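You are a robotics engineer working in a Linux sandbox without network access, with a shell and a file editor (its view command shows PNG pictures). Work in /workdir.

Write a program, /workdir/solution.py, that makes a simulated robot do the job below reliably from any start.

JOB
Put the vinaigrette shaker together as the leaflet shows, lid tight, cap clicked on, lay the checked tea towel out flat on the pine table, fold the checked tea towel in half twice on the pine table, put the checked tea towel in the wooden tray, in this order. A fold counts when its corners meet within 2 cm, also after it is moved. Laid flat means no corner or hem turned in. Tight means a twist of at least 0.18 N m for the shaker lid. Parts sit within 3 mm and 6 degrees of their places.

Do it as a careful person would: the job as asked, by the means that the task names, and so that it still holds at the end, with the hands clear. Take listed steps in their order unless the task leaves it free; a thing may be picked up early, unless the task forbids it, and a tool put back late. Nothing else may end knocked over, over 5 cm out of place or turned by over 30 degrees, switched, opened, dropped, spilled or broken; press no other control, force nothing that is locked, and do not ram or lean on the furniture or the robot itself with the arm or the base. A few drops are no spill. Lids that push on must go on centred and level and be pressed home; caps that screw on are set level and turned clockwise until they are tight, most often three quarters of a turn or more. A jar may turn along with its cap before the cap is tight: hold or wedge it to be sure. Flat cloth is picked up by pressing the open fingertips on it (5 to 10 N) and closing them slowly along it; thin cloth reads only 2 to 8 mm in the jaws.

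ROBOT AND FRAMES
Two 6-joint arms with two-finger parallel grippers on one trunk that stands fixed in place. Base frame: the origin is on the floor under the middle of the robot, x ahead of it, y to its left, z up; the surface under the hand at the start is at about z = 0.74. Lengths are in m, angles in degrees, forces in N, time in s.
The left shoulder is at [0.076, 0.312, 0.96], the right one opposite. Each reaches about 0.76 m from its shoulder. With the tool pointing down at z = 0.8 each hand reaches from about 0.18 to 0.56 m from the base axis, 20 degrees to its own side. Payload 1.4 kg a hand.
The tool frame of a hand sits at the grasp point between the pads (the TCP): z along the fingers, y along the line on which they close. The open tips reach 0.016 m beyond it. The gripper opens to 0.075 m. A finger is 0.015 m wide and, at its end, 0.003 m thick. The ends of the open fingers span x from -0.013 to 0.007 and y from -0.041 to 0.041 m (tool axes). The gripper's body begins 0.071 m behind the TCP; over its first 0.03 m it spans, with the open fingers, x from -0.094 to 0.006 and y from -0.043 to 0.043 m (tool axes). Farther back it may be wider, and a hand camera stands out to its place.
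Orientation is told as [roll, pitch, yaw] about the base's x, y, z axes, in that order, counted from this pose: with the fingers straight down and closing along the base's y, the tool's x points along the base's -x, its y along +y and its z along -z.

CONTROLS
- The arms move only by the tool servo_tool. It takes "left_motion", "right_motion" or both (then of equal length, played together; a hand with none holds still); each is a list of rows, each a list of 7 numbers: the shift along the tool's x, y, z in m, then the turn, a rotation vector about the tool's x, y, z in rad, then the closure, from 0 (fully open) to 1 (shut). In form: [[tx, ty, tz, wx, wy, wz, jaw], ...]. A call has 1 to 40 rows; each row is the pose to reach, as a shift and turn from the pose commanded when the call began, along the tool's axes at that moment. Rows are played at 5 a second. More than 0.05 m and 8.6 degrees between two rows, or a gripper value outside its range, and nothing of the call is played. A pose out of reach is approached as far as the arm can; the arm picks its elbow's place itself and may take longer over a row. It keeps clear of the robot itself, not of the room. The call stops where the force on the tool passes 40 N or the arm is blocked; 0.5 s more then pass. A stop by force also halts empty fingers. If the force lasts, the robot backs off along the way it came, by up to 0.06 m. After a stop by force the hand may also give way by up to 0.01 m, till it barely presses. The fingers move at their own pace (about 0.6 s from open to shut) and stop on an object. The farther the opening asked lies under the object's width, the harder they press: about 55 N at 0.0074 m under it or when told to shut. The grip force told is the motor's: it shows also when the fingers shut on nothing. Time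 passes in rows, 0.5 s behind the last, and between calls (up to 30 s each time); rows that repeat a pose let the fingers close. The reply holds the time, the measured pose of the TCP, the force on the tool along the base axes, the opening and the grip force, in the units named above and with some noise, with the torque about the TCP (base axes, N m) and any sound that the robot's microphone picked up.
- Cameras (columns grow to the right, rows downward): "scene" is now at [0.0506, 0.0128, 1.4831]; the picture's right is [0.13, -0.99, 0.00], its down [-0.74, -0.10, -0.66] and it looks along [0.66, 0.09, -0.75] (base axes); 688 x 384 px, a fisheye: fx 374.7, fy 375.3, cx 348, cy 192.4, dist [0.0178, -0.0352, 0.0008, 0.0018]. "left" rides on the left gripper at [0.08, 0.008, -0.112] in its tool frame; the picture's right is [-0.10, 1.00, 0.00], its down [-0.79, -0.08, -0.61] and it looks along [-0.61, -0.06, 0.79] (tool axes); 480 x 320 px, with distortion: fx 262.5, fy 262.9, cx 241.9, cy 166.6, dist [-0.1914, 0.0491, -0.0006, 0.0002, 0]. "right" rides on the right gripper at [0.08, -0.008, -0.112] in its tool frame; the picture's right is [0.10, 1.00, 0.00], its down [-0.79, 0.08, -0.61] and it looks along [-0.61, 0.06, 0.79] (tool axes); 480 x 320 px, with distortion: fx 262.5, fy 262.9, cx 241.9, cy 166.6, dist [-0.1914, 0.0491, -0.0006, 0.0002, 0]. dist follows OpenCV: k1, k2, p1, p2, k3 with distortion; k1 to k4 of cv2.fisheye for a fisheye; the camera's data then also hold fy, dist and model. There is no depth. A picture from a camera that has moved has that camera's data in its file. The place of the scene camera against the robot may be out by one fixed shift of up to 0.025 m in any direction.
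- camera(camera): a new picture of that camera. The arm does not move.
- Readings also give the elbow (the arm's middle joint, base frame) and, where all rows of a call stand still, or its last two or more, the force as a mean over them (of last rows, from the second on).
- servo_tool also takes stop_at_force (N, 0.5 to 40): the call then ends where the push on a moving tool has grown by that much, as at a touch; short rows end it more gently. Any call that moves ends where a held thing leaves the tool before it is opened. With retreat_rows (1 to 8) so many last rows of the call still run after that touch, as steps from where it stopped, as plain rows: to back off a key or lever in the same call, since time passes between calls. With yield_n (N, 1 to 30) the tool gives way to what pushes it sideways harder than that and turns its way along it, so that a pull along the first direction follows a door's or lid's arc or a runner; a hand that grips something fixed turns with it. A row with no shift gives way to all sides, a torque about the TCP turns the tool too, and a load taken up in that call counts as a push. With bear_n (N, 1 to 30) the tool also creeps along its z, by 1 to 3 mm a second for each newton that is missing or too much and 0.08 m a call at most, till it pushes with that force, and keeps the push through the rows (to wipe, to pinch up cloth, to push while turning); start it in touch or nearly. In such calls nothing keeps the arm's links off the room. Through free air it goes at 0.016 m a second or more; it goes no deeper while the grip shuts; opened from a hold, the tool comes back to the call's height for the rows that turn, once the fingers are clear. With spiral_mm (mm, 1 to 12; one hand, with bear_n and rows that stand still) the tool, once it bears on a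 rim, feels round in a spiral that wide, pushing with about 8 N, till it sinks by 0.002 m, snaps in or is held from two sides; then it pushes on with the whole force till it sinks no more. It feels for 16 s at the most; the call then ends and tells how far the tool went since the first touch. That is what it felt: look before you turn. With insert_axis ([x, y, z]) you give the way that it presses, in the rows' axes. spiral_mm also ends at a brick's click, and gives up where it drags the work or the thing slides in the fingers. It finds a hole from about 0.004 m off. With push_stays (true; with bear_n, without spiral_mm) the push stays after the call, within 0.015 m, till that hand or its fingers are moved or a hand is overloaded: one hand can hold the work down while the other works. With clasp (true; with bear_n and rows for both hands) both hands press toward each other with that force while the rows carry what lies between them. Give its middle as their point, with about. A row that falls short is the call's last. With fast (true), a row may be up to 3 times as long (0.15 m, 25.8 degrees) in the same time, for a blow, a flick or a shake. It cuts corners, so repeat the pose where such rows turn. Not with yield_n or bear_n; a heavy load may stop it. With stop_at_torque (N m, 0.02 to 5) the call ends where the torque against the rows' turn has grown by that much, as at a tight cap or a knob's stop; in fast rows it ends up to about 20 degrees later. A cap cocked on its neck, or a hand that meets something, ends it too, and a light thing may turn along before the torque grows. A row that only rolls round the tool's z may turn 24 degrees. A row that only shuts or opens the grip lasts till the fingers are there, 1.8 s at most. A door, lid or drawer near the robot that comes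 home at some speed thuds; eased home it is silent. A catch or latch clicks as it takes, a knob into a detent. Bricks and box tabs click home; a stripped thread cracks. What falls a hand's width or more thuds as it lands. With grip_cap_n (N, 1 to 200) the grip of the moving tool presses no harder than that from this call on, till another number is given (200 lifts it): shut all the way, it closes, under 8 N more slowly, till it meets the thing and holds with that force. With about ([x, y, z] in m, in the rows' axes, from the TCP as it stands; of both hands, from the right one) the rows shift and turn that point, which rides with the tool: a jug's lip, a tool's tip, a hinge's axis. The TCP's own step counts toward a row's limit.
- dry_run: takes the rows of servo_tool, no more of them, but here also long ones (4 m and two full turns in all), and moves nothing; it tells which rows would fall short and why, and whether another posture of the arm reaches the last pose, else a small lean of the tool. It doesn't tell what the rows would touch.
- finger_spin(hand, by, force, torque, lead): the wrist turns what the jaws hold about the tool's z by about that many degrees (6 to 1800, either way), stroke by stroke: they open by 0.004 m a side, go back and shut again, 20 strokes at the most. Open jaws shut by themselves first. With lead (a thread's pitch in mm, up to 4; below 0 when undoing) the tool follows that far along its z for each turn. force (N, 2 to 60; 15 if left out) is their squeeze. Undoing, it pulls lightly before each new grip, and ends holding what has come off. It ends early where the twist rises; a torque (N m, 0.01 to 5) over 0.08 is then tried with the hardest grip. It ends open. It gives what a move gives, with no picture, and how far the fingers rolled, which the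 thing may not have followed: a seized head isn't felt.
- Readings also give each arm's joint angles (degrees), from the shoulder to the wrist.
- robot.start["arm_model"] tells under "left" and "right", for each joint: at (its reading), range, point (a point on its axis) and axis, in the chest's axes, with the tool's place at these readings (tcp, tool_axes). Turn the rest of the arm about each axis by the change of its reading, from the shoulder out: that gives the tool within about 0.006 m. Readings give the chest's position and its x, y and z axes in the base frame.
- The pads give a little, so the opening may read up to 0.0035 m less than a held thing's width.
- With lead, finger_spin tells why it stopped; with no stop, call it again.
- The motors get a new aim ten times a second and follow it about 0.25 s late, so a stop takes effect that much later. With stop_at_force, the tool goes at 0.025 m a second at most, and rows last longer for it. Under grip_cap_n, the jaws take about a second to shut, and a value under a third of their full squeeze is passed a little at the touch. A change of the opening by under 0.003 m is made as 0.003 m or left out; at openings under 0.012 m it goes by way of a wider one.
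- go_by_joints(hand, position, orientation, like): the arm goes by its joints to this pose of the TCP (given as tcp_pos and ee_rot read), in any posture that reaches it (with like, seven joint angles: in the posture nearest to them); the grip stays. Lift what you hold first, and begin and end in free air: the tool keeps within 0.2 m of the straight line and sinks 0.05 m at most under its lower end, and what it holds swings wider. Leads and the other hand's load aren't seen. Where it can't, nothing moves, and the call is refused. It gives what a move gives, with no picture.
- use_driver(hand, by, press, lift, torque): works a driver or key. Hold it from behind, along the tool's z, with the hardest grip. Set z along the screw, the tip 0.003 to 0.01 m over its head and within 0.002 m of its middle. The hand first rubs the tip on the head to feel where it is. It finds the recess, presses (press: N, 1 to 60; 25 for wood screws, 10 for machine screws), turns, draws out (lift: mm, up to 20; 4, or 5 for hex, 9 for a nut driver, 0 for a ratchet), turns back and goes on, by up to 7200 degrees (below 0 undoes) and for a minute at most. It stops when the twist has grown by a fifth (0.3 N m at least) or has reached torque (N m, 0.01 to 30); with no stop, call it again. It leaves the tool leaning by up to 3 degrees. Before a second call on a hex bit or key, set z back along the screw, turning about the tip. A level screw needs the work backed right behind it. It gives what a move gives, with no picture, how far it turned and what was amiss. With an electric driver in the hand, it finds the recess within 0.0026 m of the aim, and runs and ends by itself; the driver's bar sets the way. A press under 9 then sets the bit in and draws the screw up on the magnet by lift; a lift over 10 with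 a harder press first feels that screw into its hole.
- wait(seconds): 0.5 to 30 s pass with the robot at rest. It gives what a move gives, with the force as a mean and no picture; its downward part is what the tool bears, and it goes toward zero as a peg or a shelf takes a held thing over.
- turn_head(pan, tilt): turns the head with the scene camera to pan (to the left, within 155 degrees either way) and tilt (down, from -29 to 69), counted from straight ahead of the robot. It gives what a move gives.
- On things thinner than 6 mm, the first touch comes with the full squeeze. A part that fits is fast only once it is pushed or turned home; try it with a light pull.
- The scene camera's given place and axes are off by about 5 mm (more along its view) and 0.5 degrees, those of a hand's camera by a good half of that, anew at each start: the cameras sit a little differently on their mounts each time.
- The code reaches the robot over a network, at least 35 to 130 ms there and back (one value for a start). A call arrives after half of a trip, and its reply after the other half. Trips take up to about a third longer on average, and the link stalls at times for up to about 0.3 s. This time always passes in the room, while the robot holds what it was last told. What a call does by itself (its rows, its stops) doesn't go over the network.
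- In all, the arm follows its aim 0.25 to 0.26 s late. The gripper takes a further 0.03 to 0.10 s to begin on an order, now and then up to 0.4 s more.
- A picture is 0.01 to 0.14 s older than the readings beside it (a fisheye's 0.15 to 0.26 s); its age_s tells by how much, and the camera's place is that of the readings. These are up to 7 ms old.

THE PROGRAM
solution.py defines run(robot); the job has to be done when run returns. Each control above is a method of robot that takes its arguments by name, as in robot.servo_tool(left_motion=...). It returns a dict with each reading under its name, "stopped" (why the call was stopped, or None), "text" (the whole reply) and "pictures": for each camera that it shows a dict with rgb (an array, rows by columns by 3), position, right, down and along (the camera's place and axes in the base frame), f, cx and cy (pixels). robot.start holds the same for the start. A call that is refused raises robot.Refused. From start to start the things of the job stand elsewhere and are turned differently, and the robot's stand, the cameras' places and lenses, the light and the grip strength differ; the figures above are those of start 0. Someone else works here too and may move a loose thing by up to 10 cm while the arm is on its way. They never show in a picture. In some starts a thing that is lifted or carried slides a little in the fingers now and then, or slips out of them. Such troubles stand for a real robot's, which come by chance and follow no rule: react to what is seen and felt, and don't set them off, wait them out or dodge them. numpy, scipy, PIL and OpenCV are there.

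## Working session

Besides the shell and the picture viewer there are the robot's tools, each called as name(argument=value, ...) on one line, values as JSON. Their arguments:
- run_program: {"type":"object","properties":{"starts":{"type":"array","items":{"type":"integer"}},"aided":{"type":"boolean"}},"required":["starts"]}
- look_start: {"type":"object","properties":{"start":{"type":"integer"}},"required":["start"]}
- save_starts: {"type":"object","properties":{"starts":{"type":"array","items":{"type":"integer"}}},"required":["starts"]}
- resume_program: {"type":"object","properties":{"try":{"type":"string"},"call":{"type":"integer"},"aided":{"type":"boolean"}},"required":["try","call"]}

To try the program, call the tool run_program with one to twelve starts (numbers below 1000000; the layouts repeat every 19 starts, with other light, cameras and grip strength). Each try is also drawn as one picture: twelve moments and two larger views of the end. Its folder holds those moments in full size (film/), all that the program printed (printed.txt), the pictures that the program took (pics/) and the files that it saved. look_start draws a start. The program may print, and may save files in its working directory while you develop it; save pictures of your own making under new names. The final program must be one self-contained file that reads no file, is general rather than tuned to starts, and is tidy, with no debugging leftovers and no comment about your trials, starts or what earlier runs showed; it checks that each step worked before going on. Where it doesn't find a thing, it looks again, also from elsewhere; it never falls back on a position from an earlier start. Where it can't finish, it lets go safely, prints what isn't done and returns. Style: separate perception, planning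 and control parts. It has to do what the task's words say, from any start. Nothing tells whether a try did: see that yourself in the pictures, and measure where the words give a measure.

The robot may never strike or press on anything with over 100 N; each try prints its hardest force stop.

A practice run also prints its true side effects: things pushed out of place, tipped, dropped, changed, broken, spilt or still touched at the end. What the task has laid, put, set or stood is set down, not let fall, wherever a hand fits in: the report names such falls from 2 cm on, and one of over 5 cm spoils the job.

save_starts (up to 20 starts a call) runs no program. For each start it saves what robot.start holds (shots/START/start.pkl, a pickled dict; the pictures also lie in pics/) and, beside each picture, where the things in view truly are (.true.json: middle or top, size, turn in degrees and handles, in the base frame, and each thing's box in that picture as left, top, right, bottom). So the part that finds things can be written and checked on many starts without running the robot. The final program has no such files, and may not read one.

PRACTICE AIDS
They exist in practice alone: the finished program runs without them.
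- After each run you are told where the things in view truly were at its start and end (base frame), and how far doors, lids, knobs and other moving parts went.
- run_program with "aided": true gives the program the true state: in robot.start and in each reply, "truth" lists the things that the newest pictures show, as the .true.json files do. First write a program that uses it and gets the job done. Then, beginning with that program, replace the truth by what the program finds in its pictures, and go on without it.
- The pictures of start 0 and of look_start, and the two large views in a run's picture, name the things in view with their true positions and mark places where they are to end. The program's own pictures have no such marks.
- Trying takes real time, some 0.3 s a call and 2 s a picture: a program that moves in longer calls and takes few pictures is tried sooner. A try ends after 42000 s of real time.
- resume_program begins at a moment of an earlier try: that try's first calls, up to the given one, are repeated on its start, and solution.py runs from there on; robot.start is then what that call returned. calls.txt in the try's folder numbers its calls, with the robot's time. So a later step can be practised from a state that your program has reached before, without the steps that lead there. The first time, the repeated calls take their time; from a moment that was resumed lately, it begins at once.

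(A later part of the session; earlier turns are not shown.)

View /workdir/view/a.png

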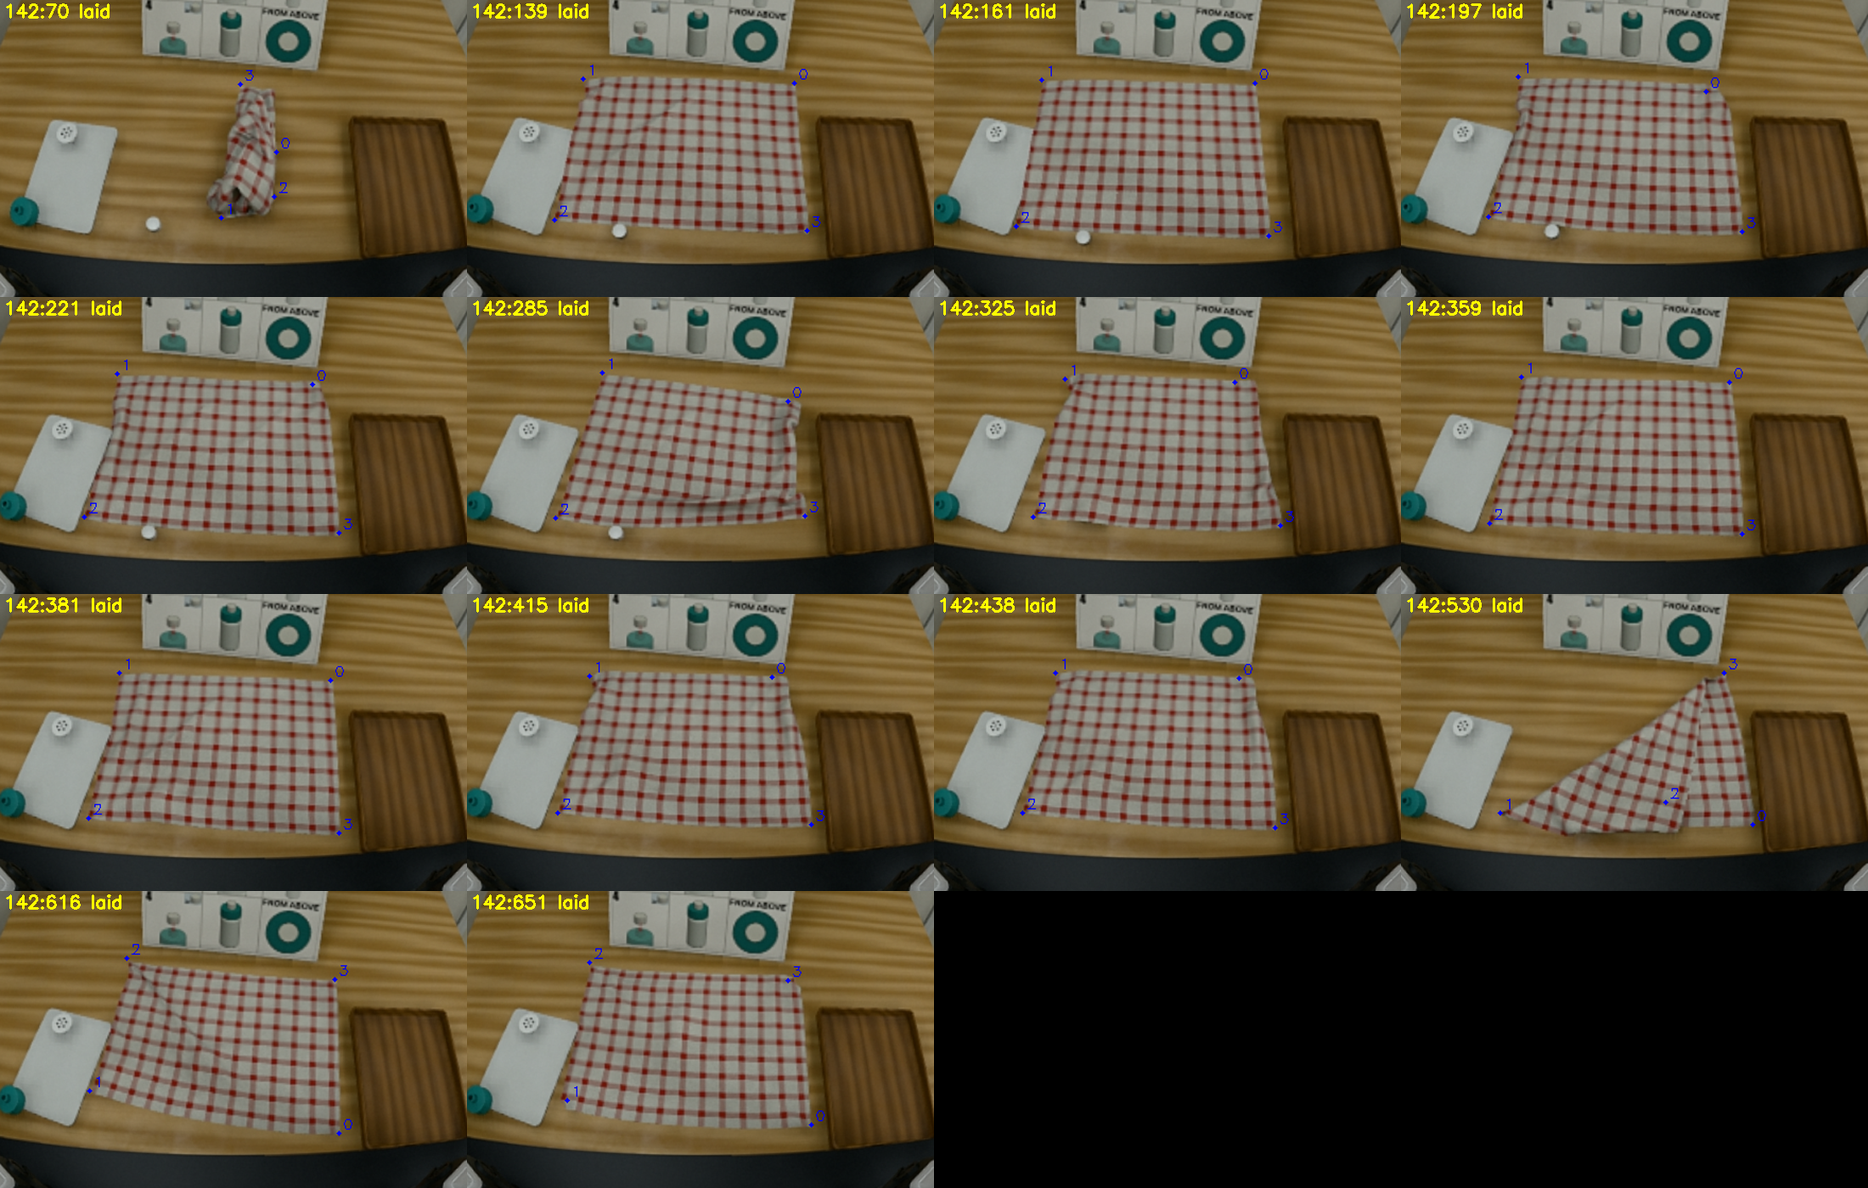

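```bash
cd /workdir/dev; cat > a1.py <<'E'
import re,glob,sys,numpy as np
rows={}
for f in sorted(g for p in sys.argv[1:] for g in glob.glob(f'../runs/{p}*/trace.txt')):
    s=f.split('/')[2][9:]; prev=None; act=[]
    for l in open(f):
        w=l.split()
        if len(w)<2: continue
        if w[1]=='laid':
            o=float(w[4]); c=np.array([float(x) for x in re.findall(r'-?\d\.\d*',l.split('top')[1])[1:]]).reshape(4,3)
            sd=np.linalg.norm(c-np.roll(c,-1,0),axis=1); df=np.round((np.array([.495,.35,.495,.35])-sd)*1000).astype(int)
            if prev and act: rows.setdefault(act[-1],[]).append(f"{s}:{w[0][1:-1]} {prev[0]}({prev[1]})>{o}({df.max()})")
            prev=(o,df.max()); act=['open:none']
        elif w[1]=='pass': act.append(w[3]+w[2])
        elif w[1]=='patted': act.append('pat')
        elif w[1]=='hang' and act[-1].startswith('open'): act.append('open:lay'+last)
        elif w[1]=='shown': last=w[2]
        elif w[1]=='TROUBLE': act.append('T:'+' '.join(w[2:8]))
        elif w[1]=='flat': prev=None
for k,v in sorted(rows.items()): print(k,len(v),'|',' | '.join(v))
E
python3 a1.py 108; cat src/23_layout.py; grep -n "class Colours" -A45 src/20_view.py
```

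```text
T:a pose is out of the 3 | 147:187 0.62(192)>0.62(192) | 147:194 0.62(192)>0.62(192) | 147:202 0.62(192)>0.62(192)
T:the arm was stopped: stopped in 1 | 135:592 0.24(474)>0.53(365)
T:the left hand has no hold 1 | 139:185 0.16(319)>0.29(436)
T:the right hand has no hold 3 | 139:264 0.29(436)>0.19(306) | 145:451 0.85(92)>0.37(220) | 147:106 0.16(318)>0.15(403)
T:the towel does not come taut 2 | 140:402 0.35(296)>0.3(257) | 149:571 0.57(120)>0.27(354)
T:the towel is not where it 7 | 135:326 0.87(93)>0.87(93) | 135:341 0.87(93)>0.87(93) | 137:287 0.89(153)>0.89(153) | 137:365 0.83(95)>0.83(95) | 140:241 0.78(180)>0.78(180) | 149:253 0.96(59)>0.96(59) | 149:281 0.97(66)>0.97(66)
T:the towel's edge is out of 3 | 135:332 0.87(93)>0.87(93) | 149:307 0.97(56)>0.97(56) | 149:371 0.98(6)>0.98(6)
astride-1 3 | 135:375 0.87(93)>0.98(4) | 142:285 0.96(39)>0.84(89) | 142:359 0.9(104)>0.97(9)
astride1 4 | 133:322 0.94(80)>0.96(53) | 134:175 0.81(143)>0.97(18) | 145:265 0.93(57)>0.99(16) | 149:340 0.97(56)>0.94(38)
open:lay-1 5 | 133:468 0.75(122)>0.62(262) | 135:317 0.31(266)>0.87(93) | 137:456 0.83(95)>0.91(66) | 142:616 0.54(159)>0.95(21) | 146:245 0.64(173)>0.65(312)
open:lay1 28 | 133:160 0.16(317)>0.49(268) | 133:244 0.49(268)>0.92(93) | 134:131 0.17(322)>0.81(143) | 134:502 0.61(176)>0.65(236) | 134:589 0.65(236)>0.92(96) | 137:223 0.17(309)>0.95(56) | 139:337 0.19(306)>0.98(9) | 140:155 0.16(315)>0.58(127) | 140:232 0.58(127)>0.78(180) | 140:476 0.3(257)>0.86(100) | 142:139 0.17(316)>0.97(11) | 142:530 0.95(68)>0.54(159) | 145:230 0.16(318)>0.93(57) | 145:382 0.78(146)>0.87(100) | 145:527 0.37(220)>0.51(138) | 146:161 0.16(321)>0.64(173) | 146:337 0.65(312)>0.49(180) | 146:409 0.49(180)>0.56(125) | 146:487 0.56(125)>0.79(121) | 147:178 0.15(403)>0.62(192) | 147:278 0.62(192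)>0.52(170) | 147:358 0.52(170)>0.97(5) | 149:225 0.32(169)>0.95(65) | 149:528 0.27(175)>0.57(120) | 150:207 0.18(323)>0.49(197) | 150:279 0.49(197)>0.97(15) | 150:498 0.3(370)>0.59(322) | 150:571 0.59(322)>0.97(21)
open:none 12 | 133:524 0.62(262)>0.35(239) | 133:590 0.35(239)>0.51(293) | 134:368 0.26(482)>0.6(247) | 134:422 0.6(247)>0.61(176) | 135:181 0.16(320)>0.54(187) | 135:220 0.54(187)>0.31(266) | 139:537 0.25(474)>0.21(452) | 140:314 0.7(189)>0.32(313) | 140:360 0.32(313)>0.35(296) | 145:571 0.51(138)>0.28(234) | 149:142 0.17(316)>0.32(169) | 149:450 0.98(7)>0.27(175)
pat 20 | 133:262 0.92(93)>0.94(80) | 133:340 0.96(53)>0.97(52) | 134:201 0.97(18)>0.98(14) | 135:393 0.98(4)>0.99(2) | 137:244 0.95(56)>0.97(61) | 137:517 0.94(23)>0.95(16) | 139:355 0.98(9)>0.98(4) | 142:161 0.97(11)>0.99(3) | 142:221 0.95(57)>0.96(39) | 142:381 0.97(9)>0.97(8) | 142:438 0.94(71)>0.95(68) | 147:375 0.97(5)>0.97(5) | 147:430 0.94(93)>0.95(82) | 149:245 0.95(65)>0.96(59) | 149:273 0.96(59)>0.97(66) | 149:301 0.97(66)>0.97(56) | 149:365 0.94(38)>0.98(6) | 149:394 0.98(6)>0.98(7) | 150:299 0.97(15)>0.98(7) | 150:591 0.97(21)>0.98(10)
ridges-1 8 | 133:379 0.97(52)>0.75(122) | 137:356 0.9(154)>0.83(95) | 140:276 0.78(180)>0.7(189) | 140:543 0.88(67)>0.71(130) | 145:301 0.99(16)>0.78(146) | 146:553 0.82(88)>0.7(224) | 147:467 0.95(82)>0.86(94) | 147:534 0.83(206)>0.67(177)
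ridges1 12 | 137:279 0.97(61)>0.89(153) | 137:323 0.89(153)>0.9(154) | 137:493 0.91(66)>0.94(23) | 140:509 0.86(100)>0.88(67) | 142:197 0.99(3)>0.95(57) | 142:325 0.84(89)>0.9(104) | 142:415 0.97(8)>0.94(71) | 142:651 0.95(21)>0.97(31) | 145:417 0.87(100)>0.85(92) | 146:520 0.79(121)>0.82(88) | 147:408 0.97(5)>0.94(93) | 147:503 0.86(94)>0.83(206)


def largest_piece(mask, weight=None):
    labels, count = ndimage.label(mask)
    if not count:
        return mask
    return labels == 1 + np.argmax(ndimage.sum(mask if weight is None else weight, labels, range(1, count + 1)))


def convex_hull(mask):
    hull = np.zeros(mask.shape, np.uint8)
    if mask.any():
        cv2.fillConvexPoly(hull, cv2.convexHull(cv2.findNonZero(mask.astype(np.uint8))), 1)
    return hull > 0


def towel_mask(view, grid, white_ground, board=None, z=TABLE + 0.002):
    """The cells that the towel covers.

    Over `white_ground` only its red tells it from the rest; over the cells of the `board`, its warmer white too.
    """
    colours, reach = Colours(view), round(0.016 / grid.cell)
    lit = view.from_above((colours.brightness > 0.2).astype(np.float32), grid, z) > 0.9
    cloth, red, blue = (view.from_above(cue, grid, z) for cue in (colours.cloth, colours.red, colours.blue))
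    checks = lit & (cloth > 0.55) & (red > 0.075)
    body = grown(grown(checks, reach), -reach)
    body = largest_piece(grown(grown(body, -1), 1))
    if board is not None and (board & lit & ~grown(body, reach)).sum() > 50 and body.any():
        levels = np.median(blue[board & lit & ~grown(body, reach)]), np.percentile(blue[body], 90)
        white_ground = white_ground & ~(board & (blue < np.mean(levels)) & (levels[0] > levels[1] + 0.07))
    mask = body | lit & (cloth > 0.55) & (red > -0.06) & grown(body, 2 * reach) & ~white_ground
    return ndimage.binary_fill_holes(largest_piece(grown(grown(mask, -2), 2) | body, body))


class Layout:
    """What stays put on the table, as maps on the WORKTOP grid."""

    def __init__(self, view, board, tray):
        self.board, self.tray = board, tray
        colours, points = Colours(view), WORKTOP.points(TABLE)
        cloth = view.from_above(colours.cloth, WORKTOP)
        lit = view.from_above(colours.brightness, WORKTOP) > 0.35
        pine = grown(grown(lit & (cloth < 0.45), -3), 3)
        rows = pine[(points[:, 0, 0] > 0.2) & (points[:, 0, 0] < 0.6)].mean(0) > 0.15
        self.table = convex_hull(np.tile(rows, (len(points), 1)))
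        on_board = board.distance(points) < 0.008
        towel = towel_mask(view, WORKTOP, on_board | (points[..., 0] > 0.6))
        paper = grown(grown(lit & (cloth > 0.7) & self.table & (points[..., 0] > 0.56) & ~grown(towel, 1), -9), 9)
        self.leaflet = convex_hull(largest_piece(paper)) if paper.sum() > 300 else points[..., 0] > 0.62
        self.leaflet = convex_hull(self.leaflet | np.roll(self.leaflet, 2, 0) & (points[..., 0] > 0.6))
        self.heap = towel_mask(view, WORKTOP, np.ones(WORKTOP.shape, bool))
        self.bare = self.table & ~self.leaflet & (tray.distance(points) > 0)
        self.bare[[0, -1]] = self.bare[:, [0, -1]] = False
        self.heights = np.maximum.reduce([
            BOARD_HEIGHT * (board.distance(points) < 0),
            TRAY_HEIGHT * (abs(tray.distance(points) + 0.003) < 0.008),
            np.minimum(3.2 * WORKTOP.cell * ndimage.distance_transform_edt(self.leaflet) + 0.03, 0.27) * self.leaflet])

    @staticmethod
    def at(points, image):
        """The values of a WORKTOP map under these points."""
        cells = np.moveaxis(WORKTOP.cells(points), -1, 0)
        return ndimage.map_coordinates(image.astype(np.float32), cells, order=0, mode="nearest")

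    def towel(self, view, grid):
        points = grid.points(0)
        edge = self.board.distance(points)
        white = (edge < 0.005) | (self.at(points, grown(self.leaflet, 1) | ~self.table) > 0)
        return towel_mask(view, grid, white, edge < -0.004)
113:class Colours:
114-    """Colour cues of a view, taken against the pine so that light and colour cast drop out."""
115-
116-    def __init__(self, view):
117-        self.image = view.smooth()
118-        logs = np.log(self.image + 3)
119-        blue, green = logs[..., 2] - logs[..., 0], logs[..., 1] - logs[..., 0]
120-        top = self.image.max(2)
121-        pine = (blue < -0.55) & (green > 0.55 * blue) & (green < -0.05) & (top > 40)
122-        pine &= top > 0.75 * np.median(top[pine]) if pine.any() else pine
123-        if pine.sum() < 200:
124-            self.pine, pine_blue, pine_green = np.percentile(top, 70), -0.95, -0.33
125-        else:
126-            self.pine, pine_blue, pine_green = (np.median(cue[pine]) for cue in (top, blue, green))
127-        self.brightness = top / self.pine
128-        self.blue, self.green = blue - pine_blue, green - pine_green
129-        self.dark = self.brightness < 0.3
130-        self.pale = np.clip(self.blue / 0.8, 0, 1)
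131-        self.dim = (math.log(self.pine) + pine_green - logs[..., 1]) / 0.5
132-        self.red = 0.33 * self.blue - self.green
133-        self.cloth = (self.blue - self.green) / 0.42
134-
135-
136-def steepest_fall(image, pixels, normals, reach):
137-    """Where along each normal an image falls most steeply: the offsets and the falls."""
138-    offsets = np.arange(-reach - 2, reach + 2.01, 0.5)
139-    profiles = sample(image, pixels[:, None] + normals[:, None] * offsets[:, None])
140-    falls = profiles[:, :-6] - profiles[:, 6:]
141-    middles = offsets[3:-3]
142-    best = np.argmax(falls * (1 - 0.3 * (middles / (reach + 1)) ** 2), axis=1)
143-    near = np.clip(best[:, None] + np.arange(-1, 7), 0, len(offsets) - 2)
144-    weights = np.take_along_axis(np.maximum(-np.diff(profiles), 0), near, 1) ** 2 + 1e-12
145-    return (weights * (offsets[near] + 0.25)).sum(1) / weights.sum(1), falls[np.arange(len(best)), best]
146-
147-
148-def robust_fit(misses, priors, x, spread, scale, weight=1.0):
149-    """One linearised least-squares step in which misses well over `scale` count for little."""
150-    def linearised(function):
151-        value = function(x)
152-        return value, np.array([(function(x + step) - value) / 0.01 for step in np.diag(0.01 * spread)]).T
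153-
154-    (miss, slope), (prior, prior_slope) = linearised(misses), linearised(priors)
155-    step = np.zeros(len(x))
156-    for _ in range(12):
157-        weights = (weight / scale) ** 2 / (1 + ((miss + slope @ step) / scale) ** 2)
158-        step = -np.linalg.solve(slope.T * weights @ slope + prior_slope.T @ prior_slope,
```

```bash
cd /workdir/dev; cat > w3.py <<'E'
"""w3.py RUNNO word,word cols scale START:FROM-TO ... : scene views before trace words"""
from env import *
from v9 import mark
ims=[]; logs={}
for a in sys.argv[5:]:
    s,r=a.split(':'); lo,hi=map(int,r.split('-')); 
    if s not in logs: logs={s:load_log(f'{sys.argv[1]}_start{s}')}
    L=logs[s]
    for l in L['lines']:
        if l.split(' ')[1:2] and l.split(' ')[1] in sys.argv[2].split(','):
            n=int(l[1:l.index(']')])
            if not lo<=n<=hi: continue
            vs=[v for v in L['views'] if v.fisheye and v.call<=n]
            im=cv2.resize(mark(vs[-1])[70:384,110:590],(600,392),interpolation=cv2.INTER_CUBIC)
            cv2.putText(im,f"{s}:{n} {l.split(' ')[1]}",(4,24),0,0.9,(255,255,0),2); ims.append(im)
print(len(ims)); show(ims[:36],int(sys.argv[3]),float(sys.argv[4]))
E
python3 w3.py 108 shown,hang,laid 6 0.54 133:100-160 140:100-155 146:120-161 146:290-337 146:350-409 147:120-178 150:160-207 150:450-498
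```

```text
23
```

View /workdir/view/a.png

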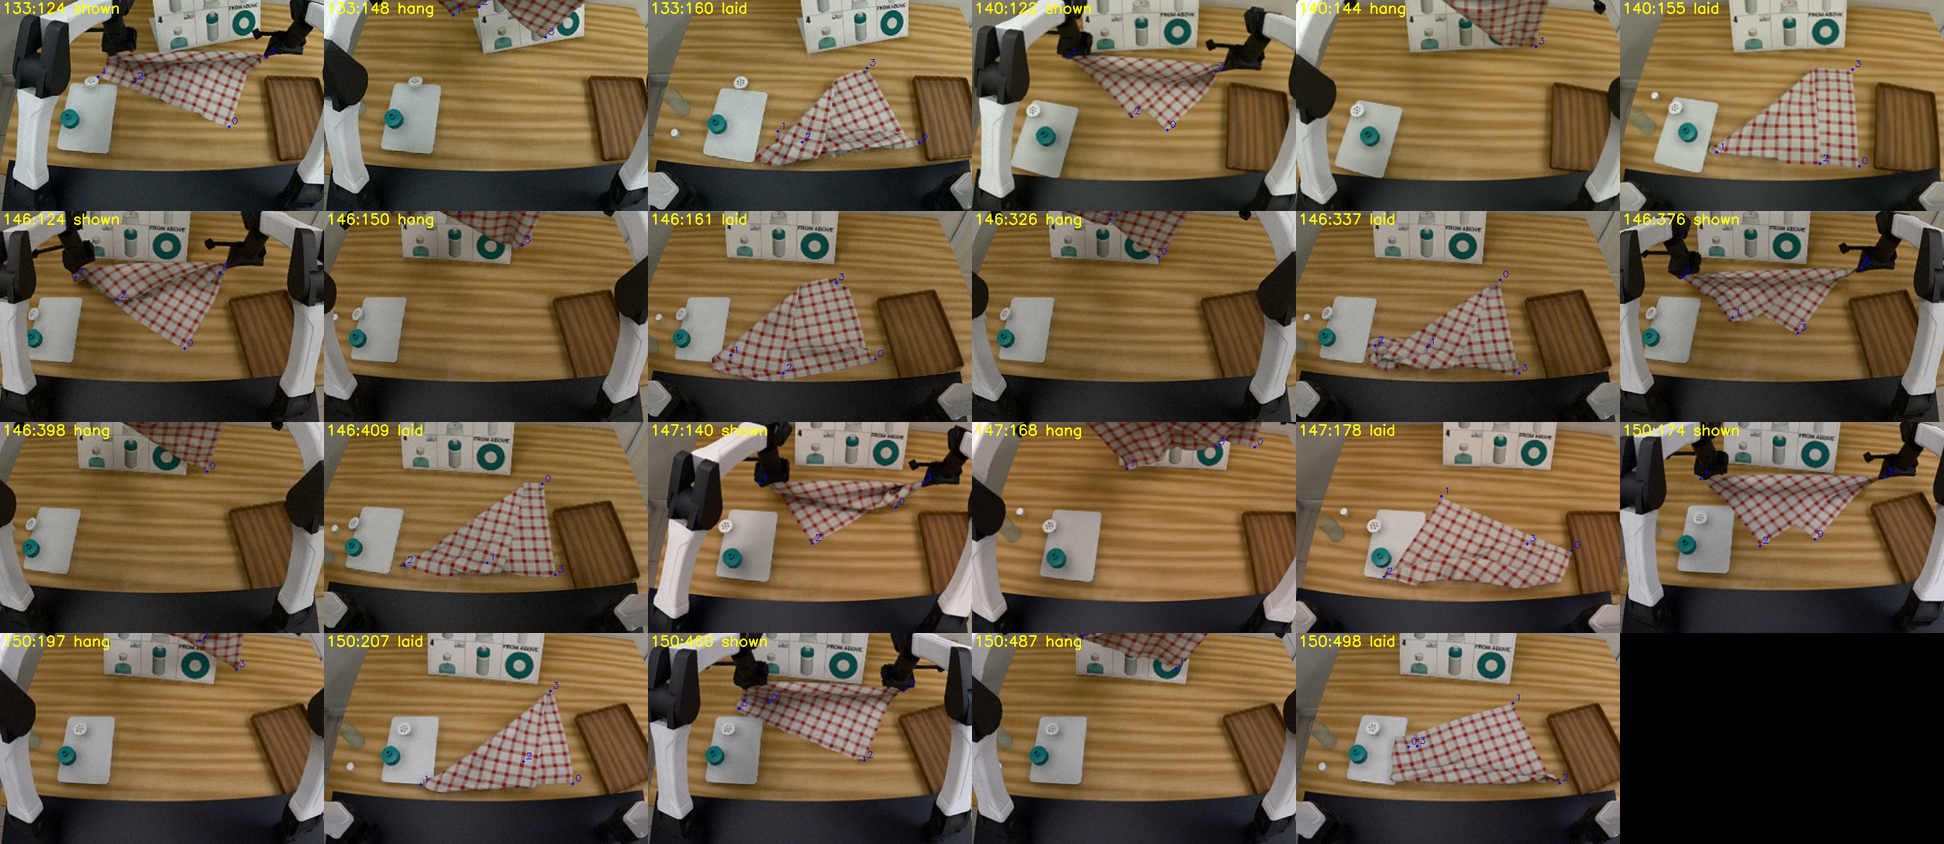

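```bash
cd /workdir/dev; for s in 134 135 137 139 150; do echo == $s; awk '/checkpoint aflat/{p=1} /checkpoint blaid0/{p=0} p' ../runs/108_start$s/trace.txt | grep -E "\] (flat|ridge|pinched|hangs|down uv|fold1|fold2|turned|pinch3|in uv|stowed|pressed) " | cut -c1-200 | sed 's/, / /g'; done
```

```text
== 134
[201] flat 438 [2 1 5 1] [481 339 492 351] [608 584] 0.98
[203] ridge left [-2 -2 0] 0
[208] pressed [([0 2 1] (8.6))]
[212] pinched [('left' 0.0021 -6 25 'holds c1 at [ 26. 211.  -7.]')]
[215] ridge right [-7 4 0] -3
[222] pressed [([-2 0 2] (10.3))]
[226] pinched [('right' 0.0022 -6 24 'holds c2 at [ 62. 200.  -2.]')]
[230] hangs uv [[-32 19] [0 0] [12 -335] [-4 -331]] z [3 9 6 2] max 356
[233] down uv [[0 0] [7 -7] [11 -356] [2 -352]] z [18 12 1 1] max 356
[240] fold1 40 0.02 [362 251] ([[0 0] [7 7] [356 5] [353 -2]] z [18 11 1 1] max 357)
[242] ridge right [-5 0 0] 0
[243] ridge left [0 1 0] -4
[251] pressed [([-5 -2 5] (15.2)) ([-3 4 -1] (14.9))]
[256] pinched [('right' 0.0035 81 9 'holds c1 at [-129.   17.    4.]') ('left' 0.0034 -98 8 'holds c1 at [-171. -198.    9.]')]
[260] hangs uv [[0 0] [8 6] [44 16] [33 5]] z [14 14 1 11] max 48
[263] down uv [[0 0] [1 6] [-13 18] [15 3]] z [14 10 1 1] max 31
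[270] fold2 0.07 16 0.018 9 0.05 [188 253] ([[0 0] [0 6] [-13 18] [14 3]] z [15 11 1 1] max 31)
[280] pressed [([-3 2 6] (8.3))]
[287] turned [185 253] 5 ([[0 0] [1 6] [-12 17] [14 2]] z [15 11 1 1] max 30)
[289] ridge right [-6 1 0] 1
[293] pressed [([-2 0 6] (9.2))]
[298] pinched [('right' 0.0019 84 8 'holds c3 at [-117.  142.  -33.]')]
[299] pinched [[258 -90 11] [263 -87 11] [274 -73 1] [259 -100 1]] [([10 -5 17] {})]
[299] pinch3 uv [[0 0] [-3 5] [-18 15] [10 2]] z [11 11 1 1] max 31
[301] in uv [[10 -8] [0 0] [-12 14] [13 -3]] z [13 18 7 6] max 32
[304] pressed [([-9 -1 -2] (8.1))]
[311] stowed True ([[9 -8] [0 0] [-12 13] [14 -2]] z [12 17 7 6] max 30)
== 135
[393] flat 904 [5 1 12 1] [493 351 493 350] [609 601] 0.99
[395] ridge left [-2 -2 0] -1
[400] pressed [([2 3 1] (8.3))]
[404] pinched [('left' 0.0021 -11 21 'holds c2 at [ 17. 228.  -7.]')]
[407] ridge right [2 4 0] -1
[411] pressed [([-2 1 1] (9.7))]
[417] pinched [('right' 0.0021 -11 32 'holds c1 at [ 51. 220.  -9.]')]
[421] hangs uv [[-4 1] [0 0] [14 351] [-3 351]] z [1 2 1 1] max 351
[424] down uv [[0 0] [15 17] [10 352] [-3 353]] z [6 1 1 1] max 353
[431] fold1 40 0.05 [362 248] ([[0 0] [-16 17] [-352 20] [-352 8]] z [6 1 1 1] max 352)
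[433] ridge right [-2 3 0] 2
[434] ridge left [1 -1 0] -5
[440] pressed [([0 0 7] (9.8)) ([1 0 1] (8.2))]
[449] pinched [('right' 0.0034 82 9 'holds c1 at [132. -20. -14.]') ('left' 0.0057 -99 9 'holds c1 at [ 107. -217.  -18.]')]
[453] hangs uv [[23 -19] [0 0] [26 7] [-9 -14]] z [24 31 7 24] max 44
[456] down uv [[-3 -19] [0 0] [-50 7] [-19 -12]] z [2 9 1 6] max 55
[461] fold2 0.07 9 0.018 9 0 [196 255] ([[-3 -18] [0 0] [-50 9] [-20 -12]] z [2 9 1 5] max 55)
[471] pressed [([-1 2 8] (6.5))]
[480] turned [195 257] 18 ([[-3 -18] [0 0] [-50 9] [-20 -12]] z [1 9 1 5] max 54)
[483] pressed [([-2 2 9] (5.5))]
[491] turned [196 259] 14 ([[-1 -20] [0 0] [-49 5] [-20 -11]] z [1 9 1 7] max 53)
[494] pressed [([-2 1 9] (4.5))]
[502] turned [195 259] 14 ([[-1 -21] [0 0] [-49 5] [-21 -10]] z [2 9 1 7] max 54)
[504] ridge right [-5 15 0] 16
[509] pressed [([-1 2 9] (8.9))]
[515] pinched [('right' 0.0042 94 8 'holds c1 at [-121.   95.  -18.]')]
[516] pinched [[232 -82 1] [253 -82 8] [244 -34 1] [239 -67 8]] [([14 -5 10] {})]
[516] pinch3 uv [[-2 -21] [0 0] [-49 -4] [-16 -12]] z [1 8 1 8] max 49
[518] in uv [[-16 -11] [0 0] [-42 15] [-15 -11]] z [6 15 6 13] max 45
[523] stowed False ([[-15 -10] [0 0] [-40 16] [-15 -10]] z [6 15 6 12] max 44)
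== 137
[517] flat 1148 [11 1 1 13] [479 349 485 334] [604 578] 0.95
[519] ridge left [-3 -9 0] -3
[523] pressed [([-2 2 2] (8.5))]
[528] pinched [('left' 0.0022 1 27 'holds c3 at [   1. -215.    2.]')]
[531] ridge right [-7 -2 0] -4
[537] pressed [([-3 0 -2] (10.2))]
[541] pinched [('right' 0.0029 0 31 'holds c1 at [ 30. 202.  -8.]')]
[545] hangs uv [[0 0] [31 1] [63 342] [9 335]] z [32 23 1 14] max 349
[548] down uv [[23 -338] [30 -339] [-5 11] [0 0]] z [12 4 1 18] max 352
[555] fold1 25 0.05 [366 252] ([[342 -8] [341 -9] [-12 -5] [0 0]] z [14 5 1 19] max 354)
[557] ridge right [0 -3 0] 0
[558] ridge left [1 -3 0] -6
[566] pressed [([-3 -2 0] (16.2)) ([-3 1 -2] (16.9))]
[572] pinched [('right' 0.004 92 28 'holds c3 at [-130.   -7.    4.]') ('left' 0.0029 -89 8 'holds c3 at [-119. -217.   14.]')]
[576] hangs uv [[54 -5] [29 -4] [27 -8] [0 0]] z [21 18 14 39] max 57
[579] down uv [[-5 -6] [-9 -4] [-18 -10] [0 0]] z [1 1 2 21] max 28
[584] fold2 0.07 16 0.011 27 0 [191 254] ([[-5 -4] [-9 -3] [-18 -7] [0 0]] z [1 1 1 22] max 28)
[594] pressed [([-3 3 3] (6.1))]
[603] turned [191 257] 9 ([[-5 -4] [-9 -3] [-18 -7] [0 0]] z [1 2 1 22] max 29)
[607] pressed [([-2 3 4] (5.5))]
[614] turned [192 258] 7 ([[-5 -4] [-9 -3] [-18 -7] [0 0]] z [1 1 1 22] max 28)
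[616] ridge right [-8 -5 0] -2
[624] pressed [([-3 5 2] (8.8))]
[629] pinched [('right' 0.0018 -83 10 'holds c3 at [-118.  120.    9.]')]
[630] pinched [[214 -129 1] [215 -124 1] [210 -115 1] [220 -132 22]] [([1 4 4] {})]
[630] pinch3 uv [[-4 -6] [-9 -4] [-18 -8] [0 0]] z [1 1 1 22] max 29
[632] in uv [[-15 -8] [-18 -8] [-33 -11] [0 0]] z [6 7 10 27] max 38
[633] pressed [([-2 9 0] (5.3))]
[640] stowed True ([[-16 -6] [-19 -6] [-29 -8] [0 0]] z [6 7 9 26] max 35)
== 139
[355] flat 847 [7 1 2 9] [493 346 491 351] [611 595] 0.98
[357] ridge left [-1 -6 0] -2
[364] pressed [([1 0 2] (8.9))]
[368] pinched [('left' 0.0022 -7 22 'holds c1 at [ -50. -215.  -10.]')]
[371] ridge right [-7 1 0] -1
[378] pressed [([-2 -1 2] (10.5))]
[382] pinched [('right' 0.0022 -7 23 'holds c2 at [  -1. -207.   -7.]')]
[386] hangs uv [[25 13] [0 0] [27 -345] [46 -333]] z [16 25 25 14] max 358
[389] down uv [[-3 364] [-9 349] [0 0] [0 11]] z [2 2 5 1] max 364
[396] fold1 40 0.02 [370 249] ([[-365 5] [-350 -1] [0 0] [-12 0]] z [2 2 5 1] max 365)
[398] ridge right [-4 1 0] 1
[399] ridge left [-5 -8 0] -1
[407] pressed [([-1 -1 8] (12.1)) ([-1 1 0] (9.8))]
[414] pinched [('right' 0.0043 81 14 'holds c2 at [122. -64. -23.]') ('left' 0.0077 -99 10 'holds c1 at [-171. -194.   -6.]')]
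[418] hangs uv [[12 4] [0 0] [22 -10] [12 1]] z [1 21 18 1] max 25
[421] down uv [[-18 5] [0 0] [24 -15] [-14 0]] z [4 7 1 4] max 47
[426] fold2 0.056 9 0.018 9 0 [193 255] ([[-19 4] [0 0] [25 -16] [-13 -1]] z [4 7 1 4] max 48)
[437] pressed [([0 0 8] (6.7))]
[445] turned [194 256] 17 ([[-18 4] [0 0] [25 -16] [-13 -1]] z [4 7 1 4] max 48)
[450] pressed [([0 -1 7] (6.7))]
[457] turned [195 258] 9 ([[-18 1] [0 0] [26 -18] [-13 -3]] z [4 7 1 4] max 49)
[462] pressed [([1 -4 7] (5.9))]
[469] turned [194 259] 5 ([[-18 1] [0 0] [27 -19] [-13 -3]] z [4 8 1 4] max 49)
[471] ridge right [-6 11 0] 2
[475] pressed [([-1 0 8] (9.5))]
[479] pinched [('right' 0.0086 77 9 'holds c2 at [-98. 145. -10.]')]
[480] pinched [[334 -107 6] [330 -125 8] [310 -138 1] [331 -109 4]] [([-1 -1 -3] {})]
[480] pinch3 uv [[-18 0] [0 0] [17 -17] [-16 -2]] z [6 8 1 4] max 40
[482] in uv [[-22 -2] [0 0] [-8 -17] [-25 -4]] z [13 16 6 11] max 26
[487] stowed False ([[-22 -2] [0 0] [-6 -16] [-24 -4]] z [12 15 6 9] max 25)
== 150
[299] flat 682 [1 8 8 4] [491 346 488 343] [601 596] 0.98
[301] ridge left [-2 -2 0] 0
[309] pressed [([-2 3 1] (8.1))]
[314] pinched [('left' 0.002 -3 25 'holds c0 at [ -49. -205.  -11.]')]
[317] ridge right [-4 1 0] -1
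[325] pressed [([-3 1 3] (10.4))]
[331] pinched [('right' 0.0023 -3 34 'holds c3 at [  11. -211.   -5.]')]
[335] hangs uv [[-5 341] [7 333] [22 -13] [0 0]] z [10 3 19 20] max 356
[338] down uv [[-13 350] [6 322] [5 -18] [0 0]] z [3 1 4 6] max 369
[345] fold1 25 0.05 [377 250] ([[-349 -5] [-322 15] [18 5] [0 0]] z [3 1 4 6] max 368)
[347] ridge right [-5 1 0] 0
[348] ridge left [1 -1 0] -5
[351] pressed [([0 0 6] (11.5)) ([-3 -1 -1] (7.1))]
[358] pinched [('right' 0.0088 81 9 'holds c1 at [-125.   24.  -13.]') ('left' 0.0037 -99 9 'holds c1 at [-165. -174.   -2.]')]
[362] hangs uv [[-22 -13] [16 82] [134 149] [0 0]] z [22 1 1 28] max 225
[365] down uv [[-21 -9] [-74 76] [76 144] [0 0]] z [1 1 1 4] max 181
[370] fold2 0.056 9 0.018 9 0 [233 280] ([[-22 -10] [-83 67] [60 150] [0 0]] z [1 1 1 6] max 180)
[381] pressed [([0 -2 8] (6.8))]
[392] turned [257 263] 3 ([[-22 -8] [-81 71] [60 150] [0 0]] z [1 1 1 6] max 178)
[394] ridge right [-6 -2 0] 1
[401] pressed [([-7 1 7] (12.7))]
[406] pinched [('right' 0.0021 -72 13 'holds c2 at [ -4.  75. -29.]')]
[407] pinched [[143 -143 1] [195 -49 1] [315 -160 1] [158 -159 3]] [([-2 5 14] {})]
[407] pinch3 uv [[-20 -10] [-94 68] [47 150] [0 0]] z [1 1 1 3] max 173
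[409] in uv [[-25 -8] [-131 78] [-50 116] [0 0]] z [6 1 1 8] max 152
[412] pressed [([-8 -2 -3] (7.0))]
[419] stowed True ([[-26 -4] [-119 79] [-44 119] [0 0]] z [6 1 1 8] max 143)
```

```bash
cd /workdir/dev; python3 w3.py 108 flat,fold1,hanging,fold2,stowed 6 0.54 134:195-330 135:385-540 137:510-660 139:350-490 150:295-430
```

```text
30
```

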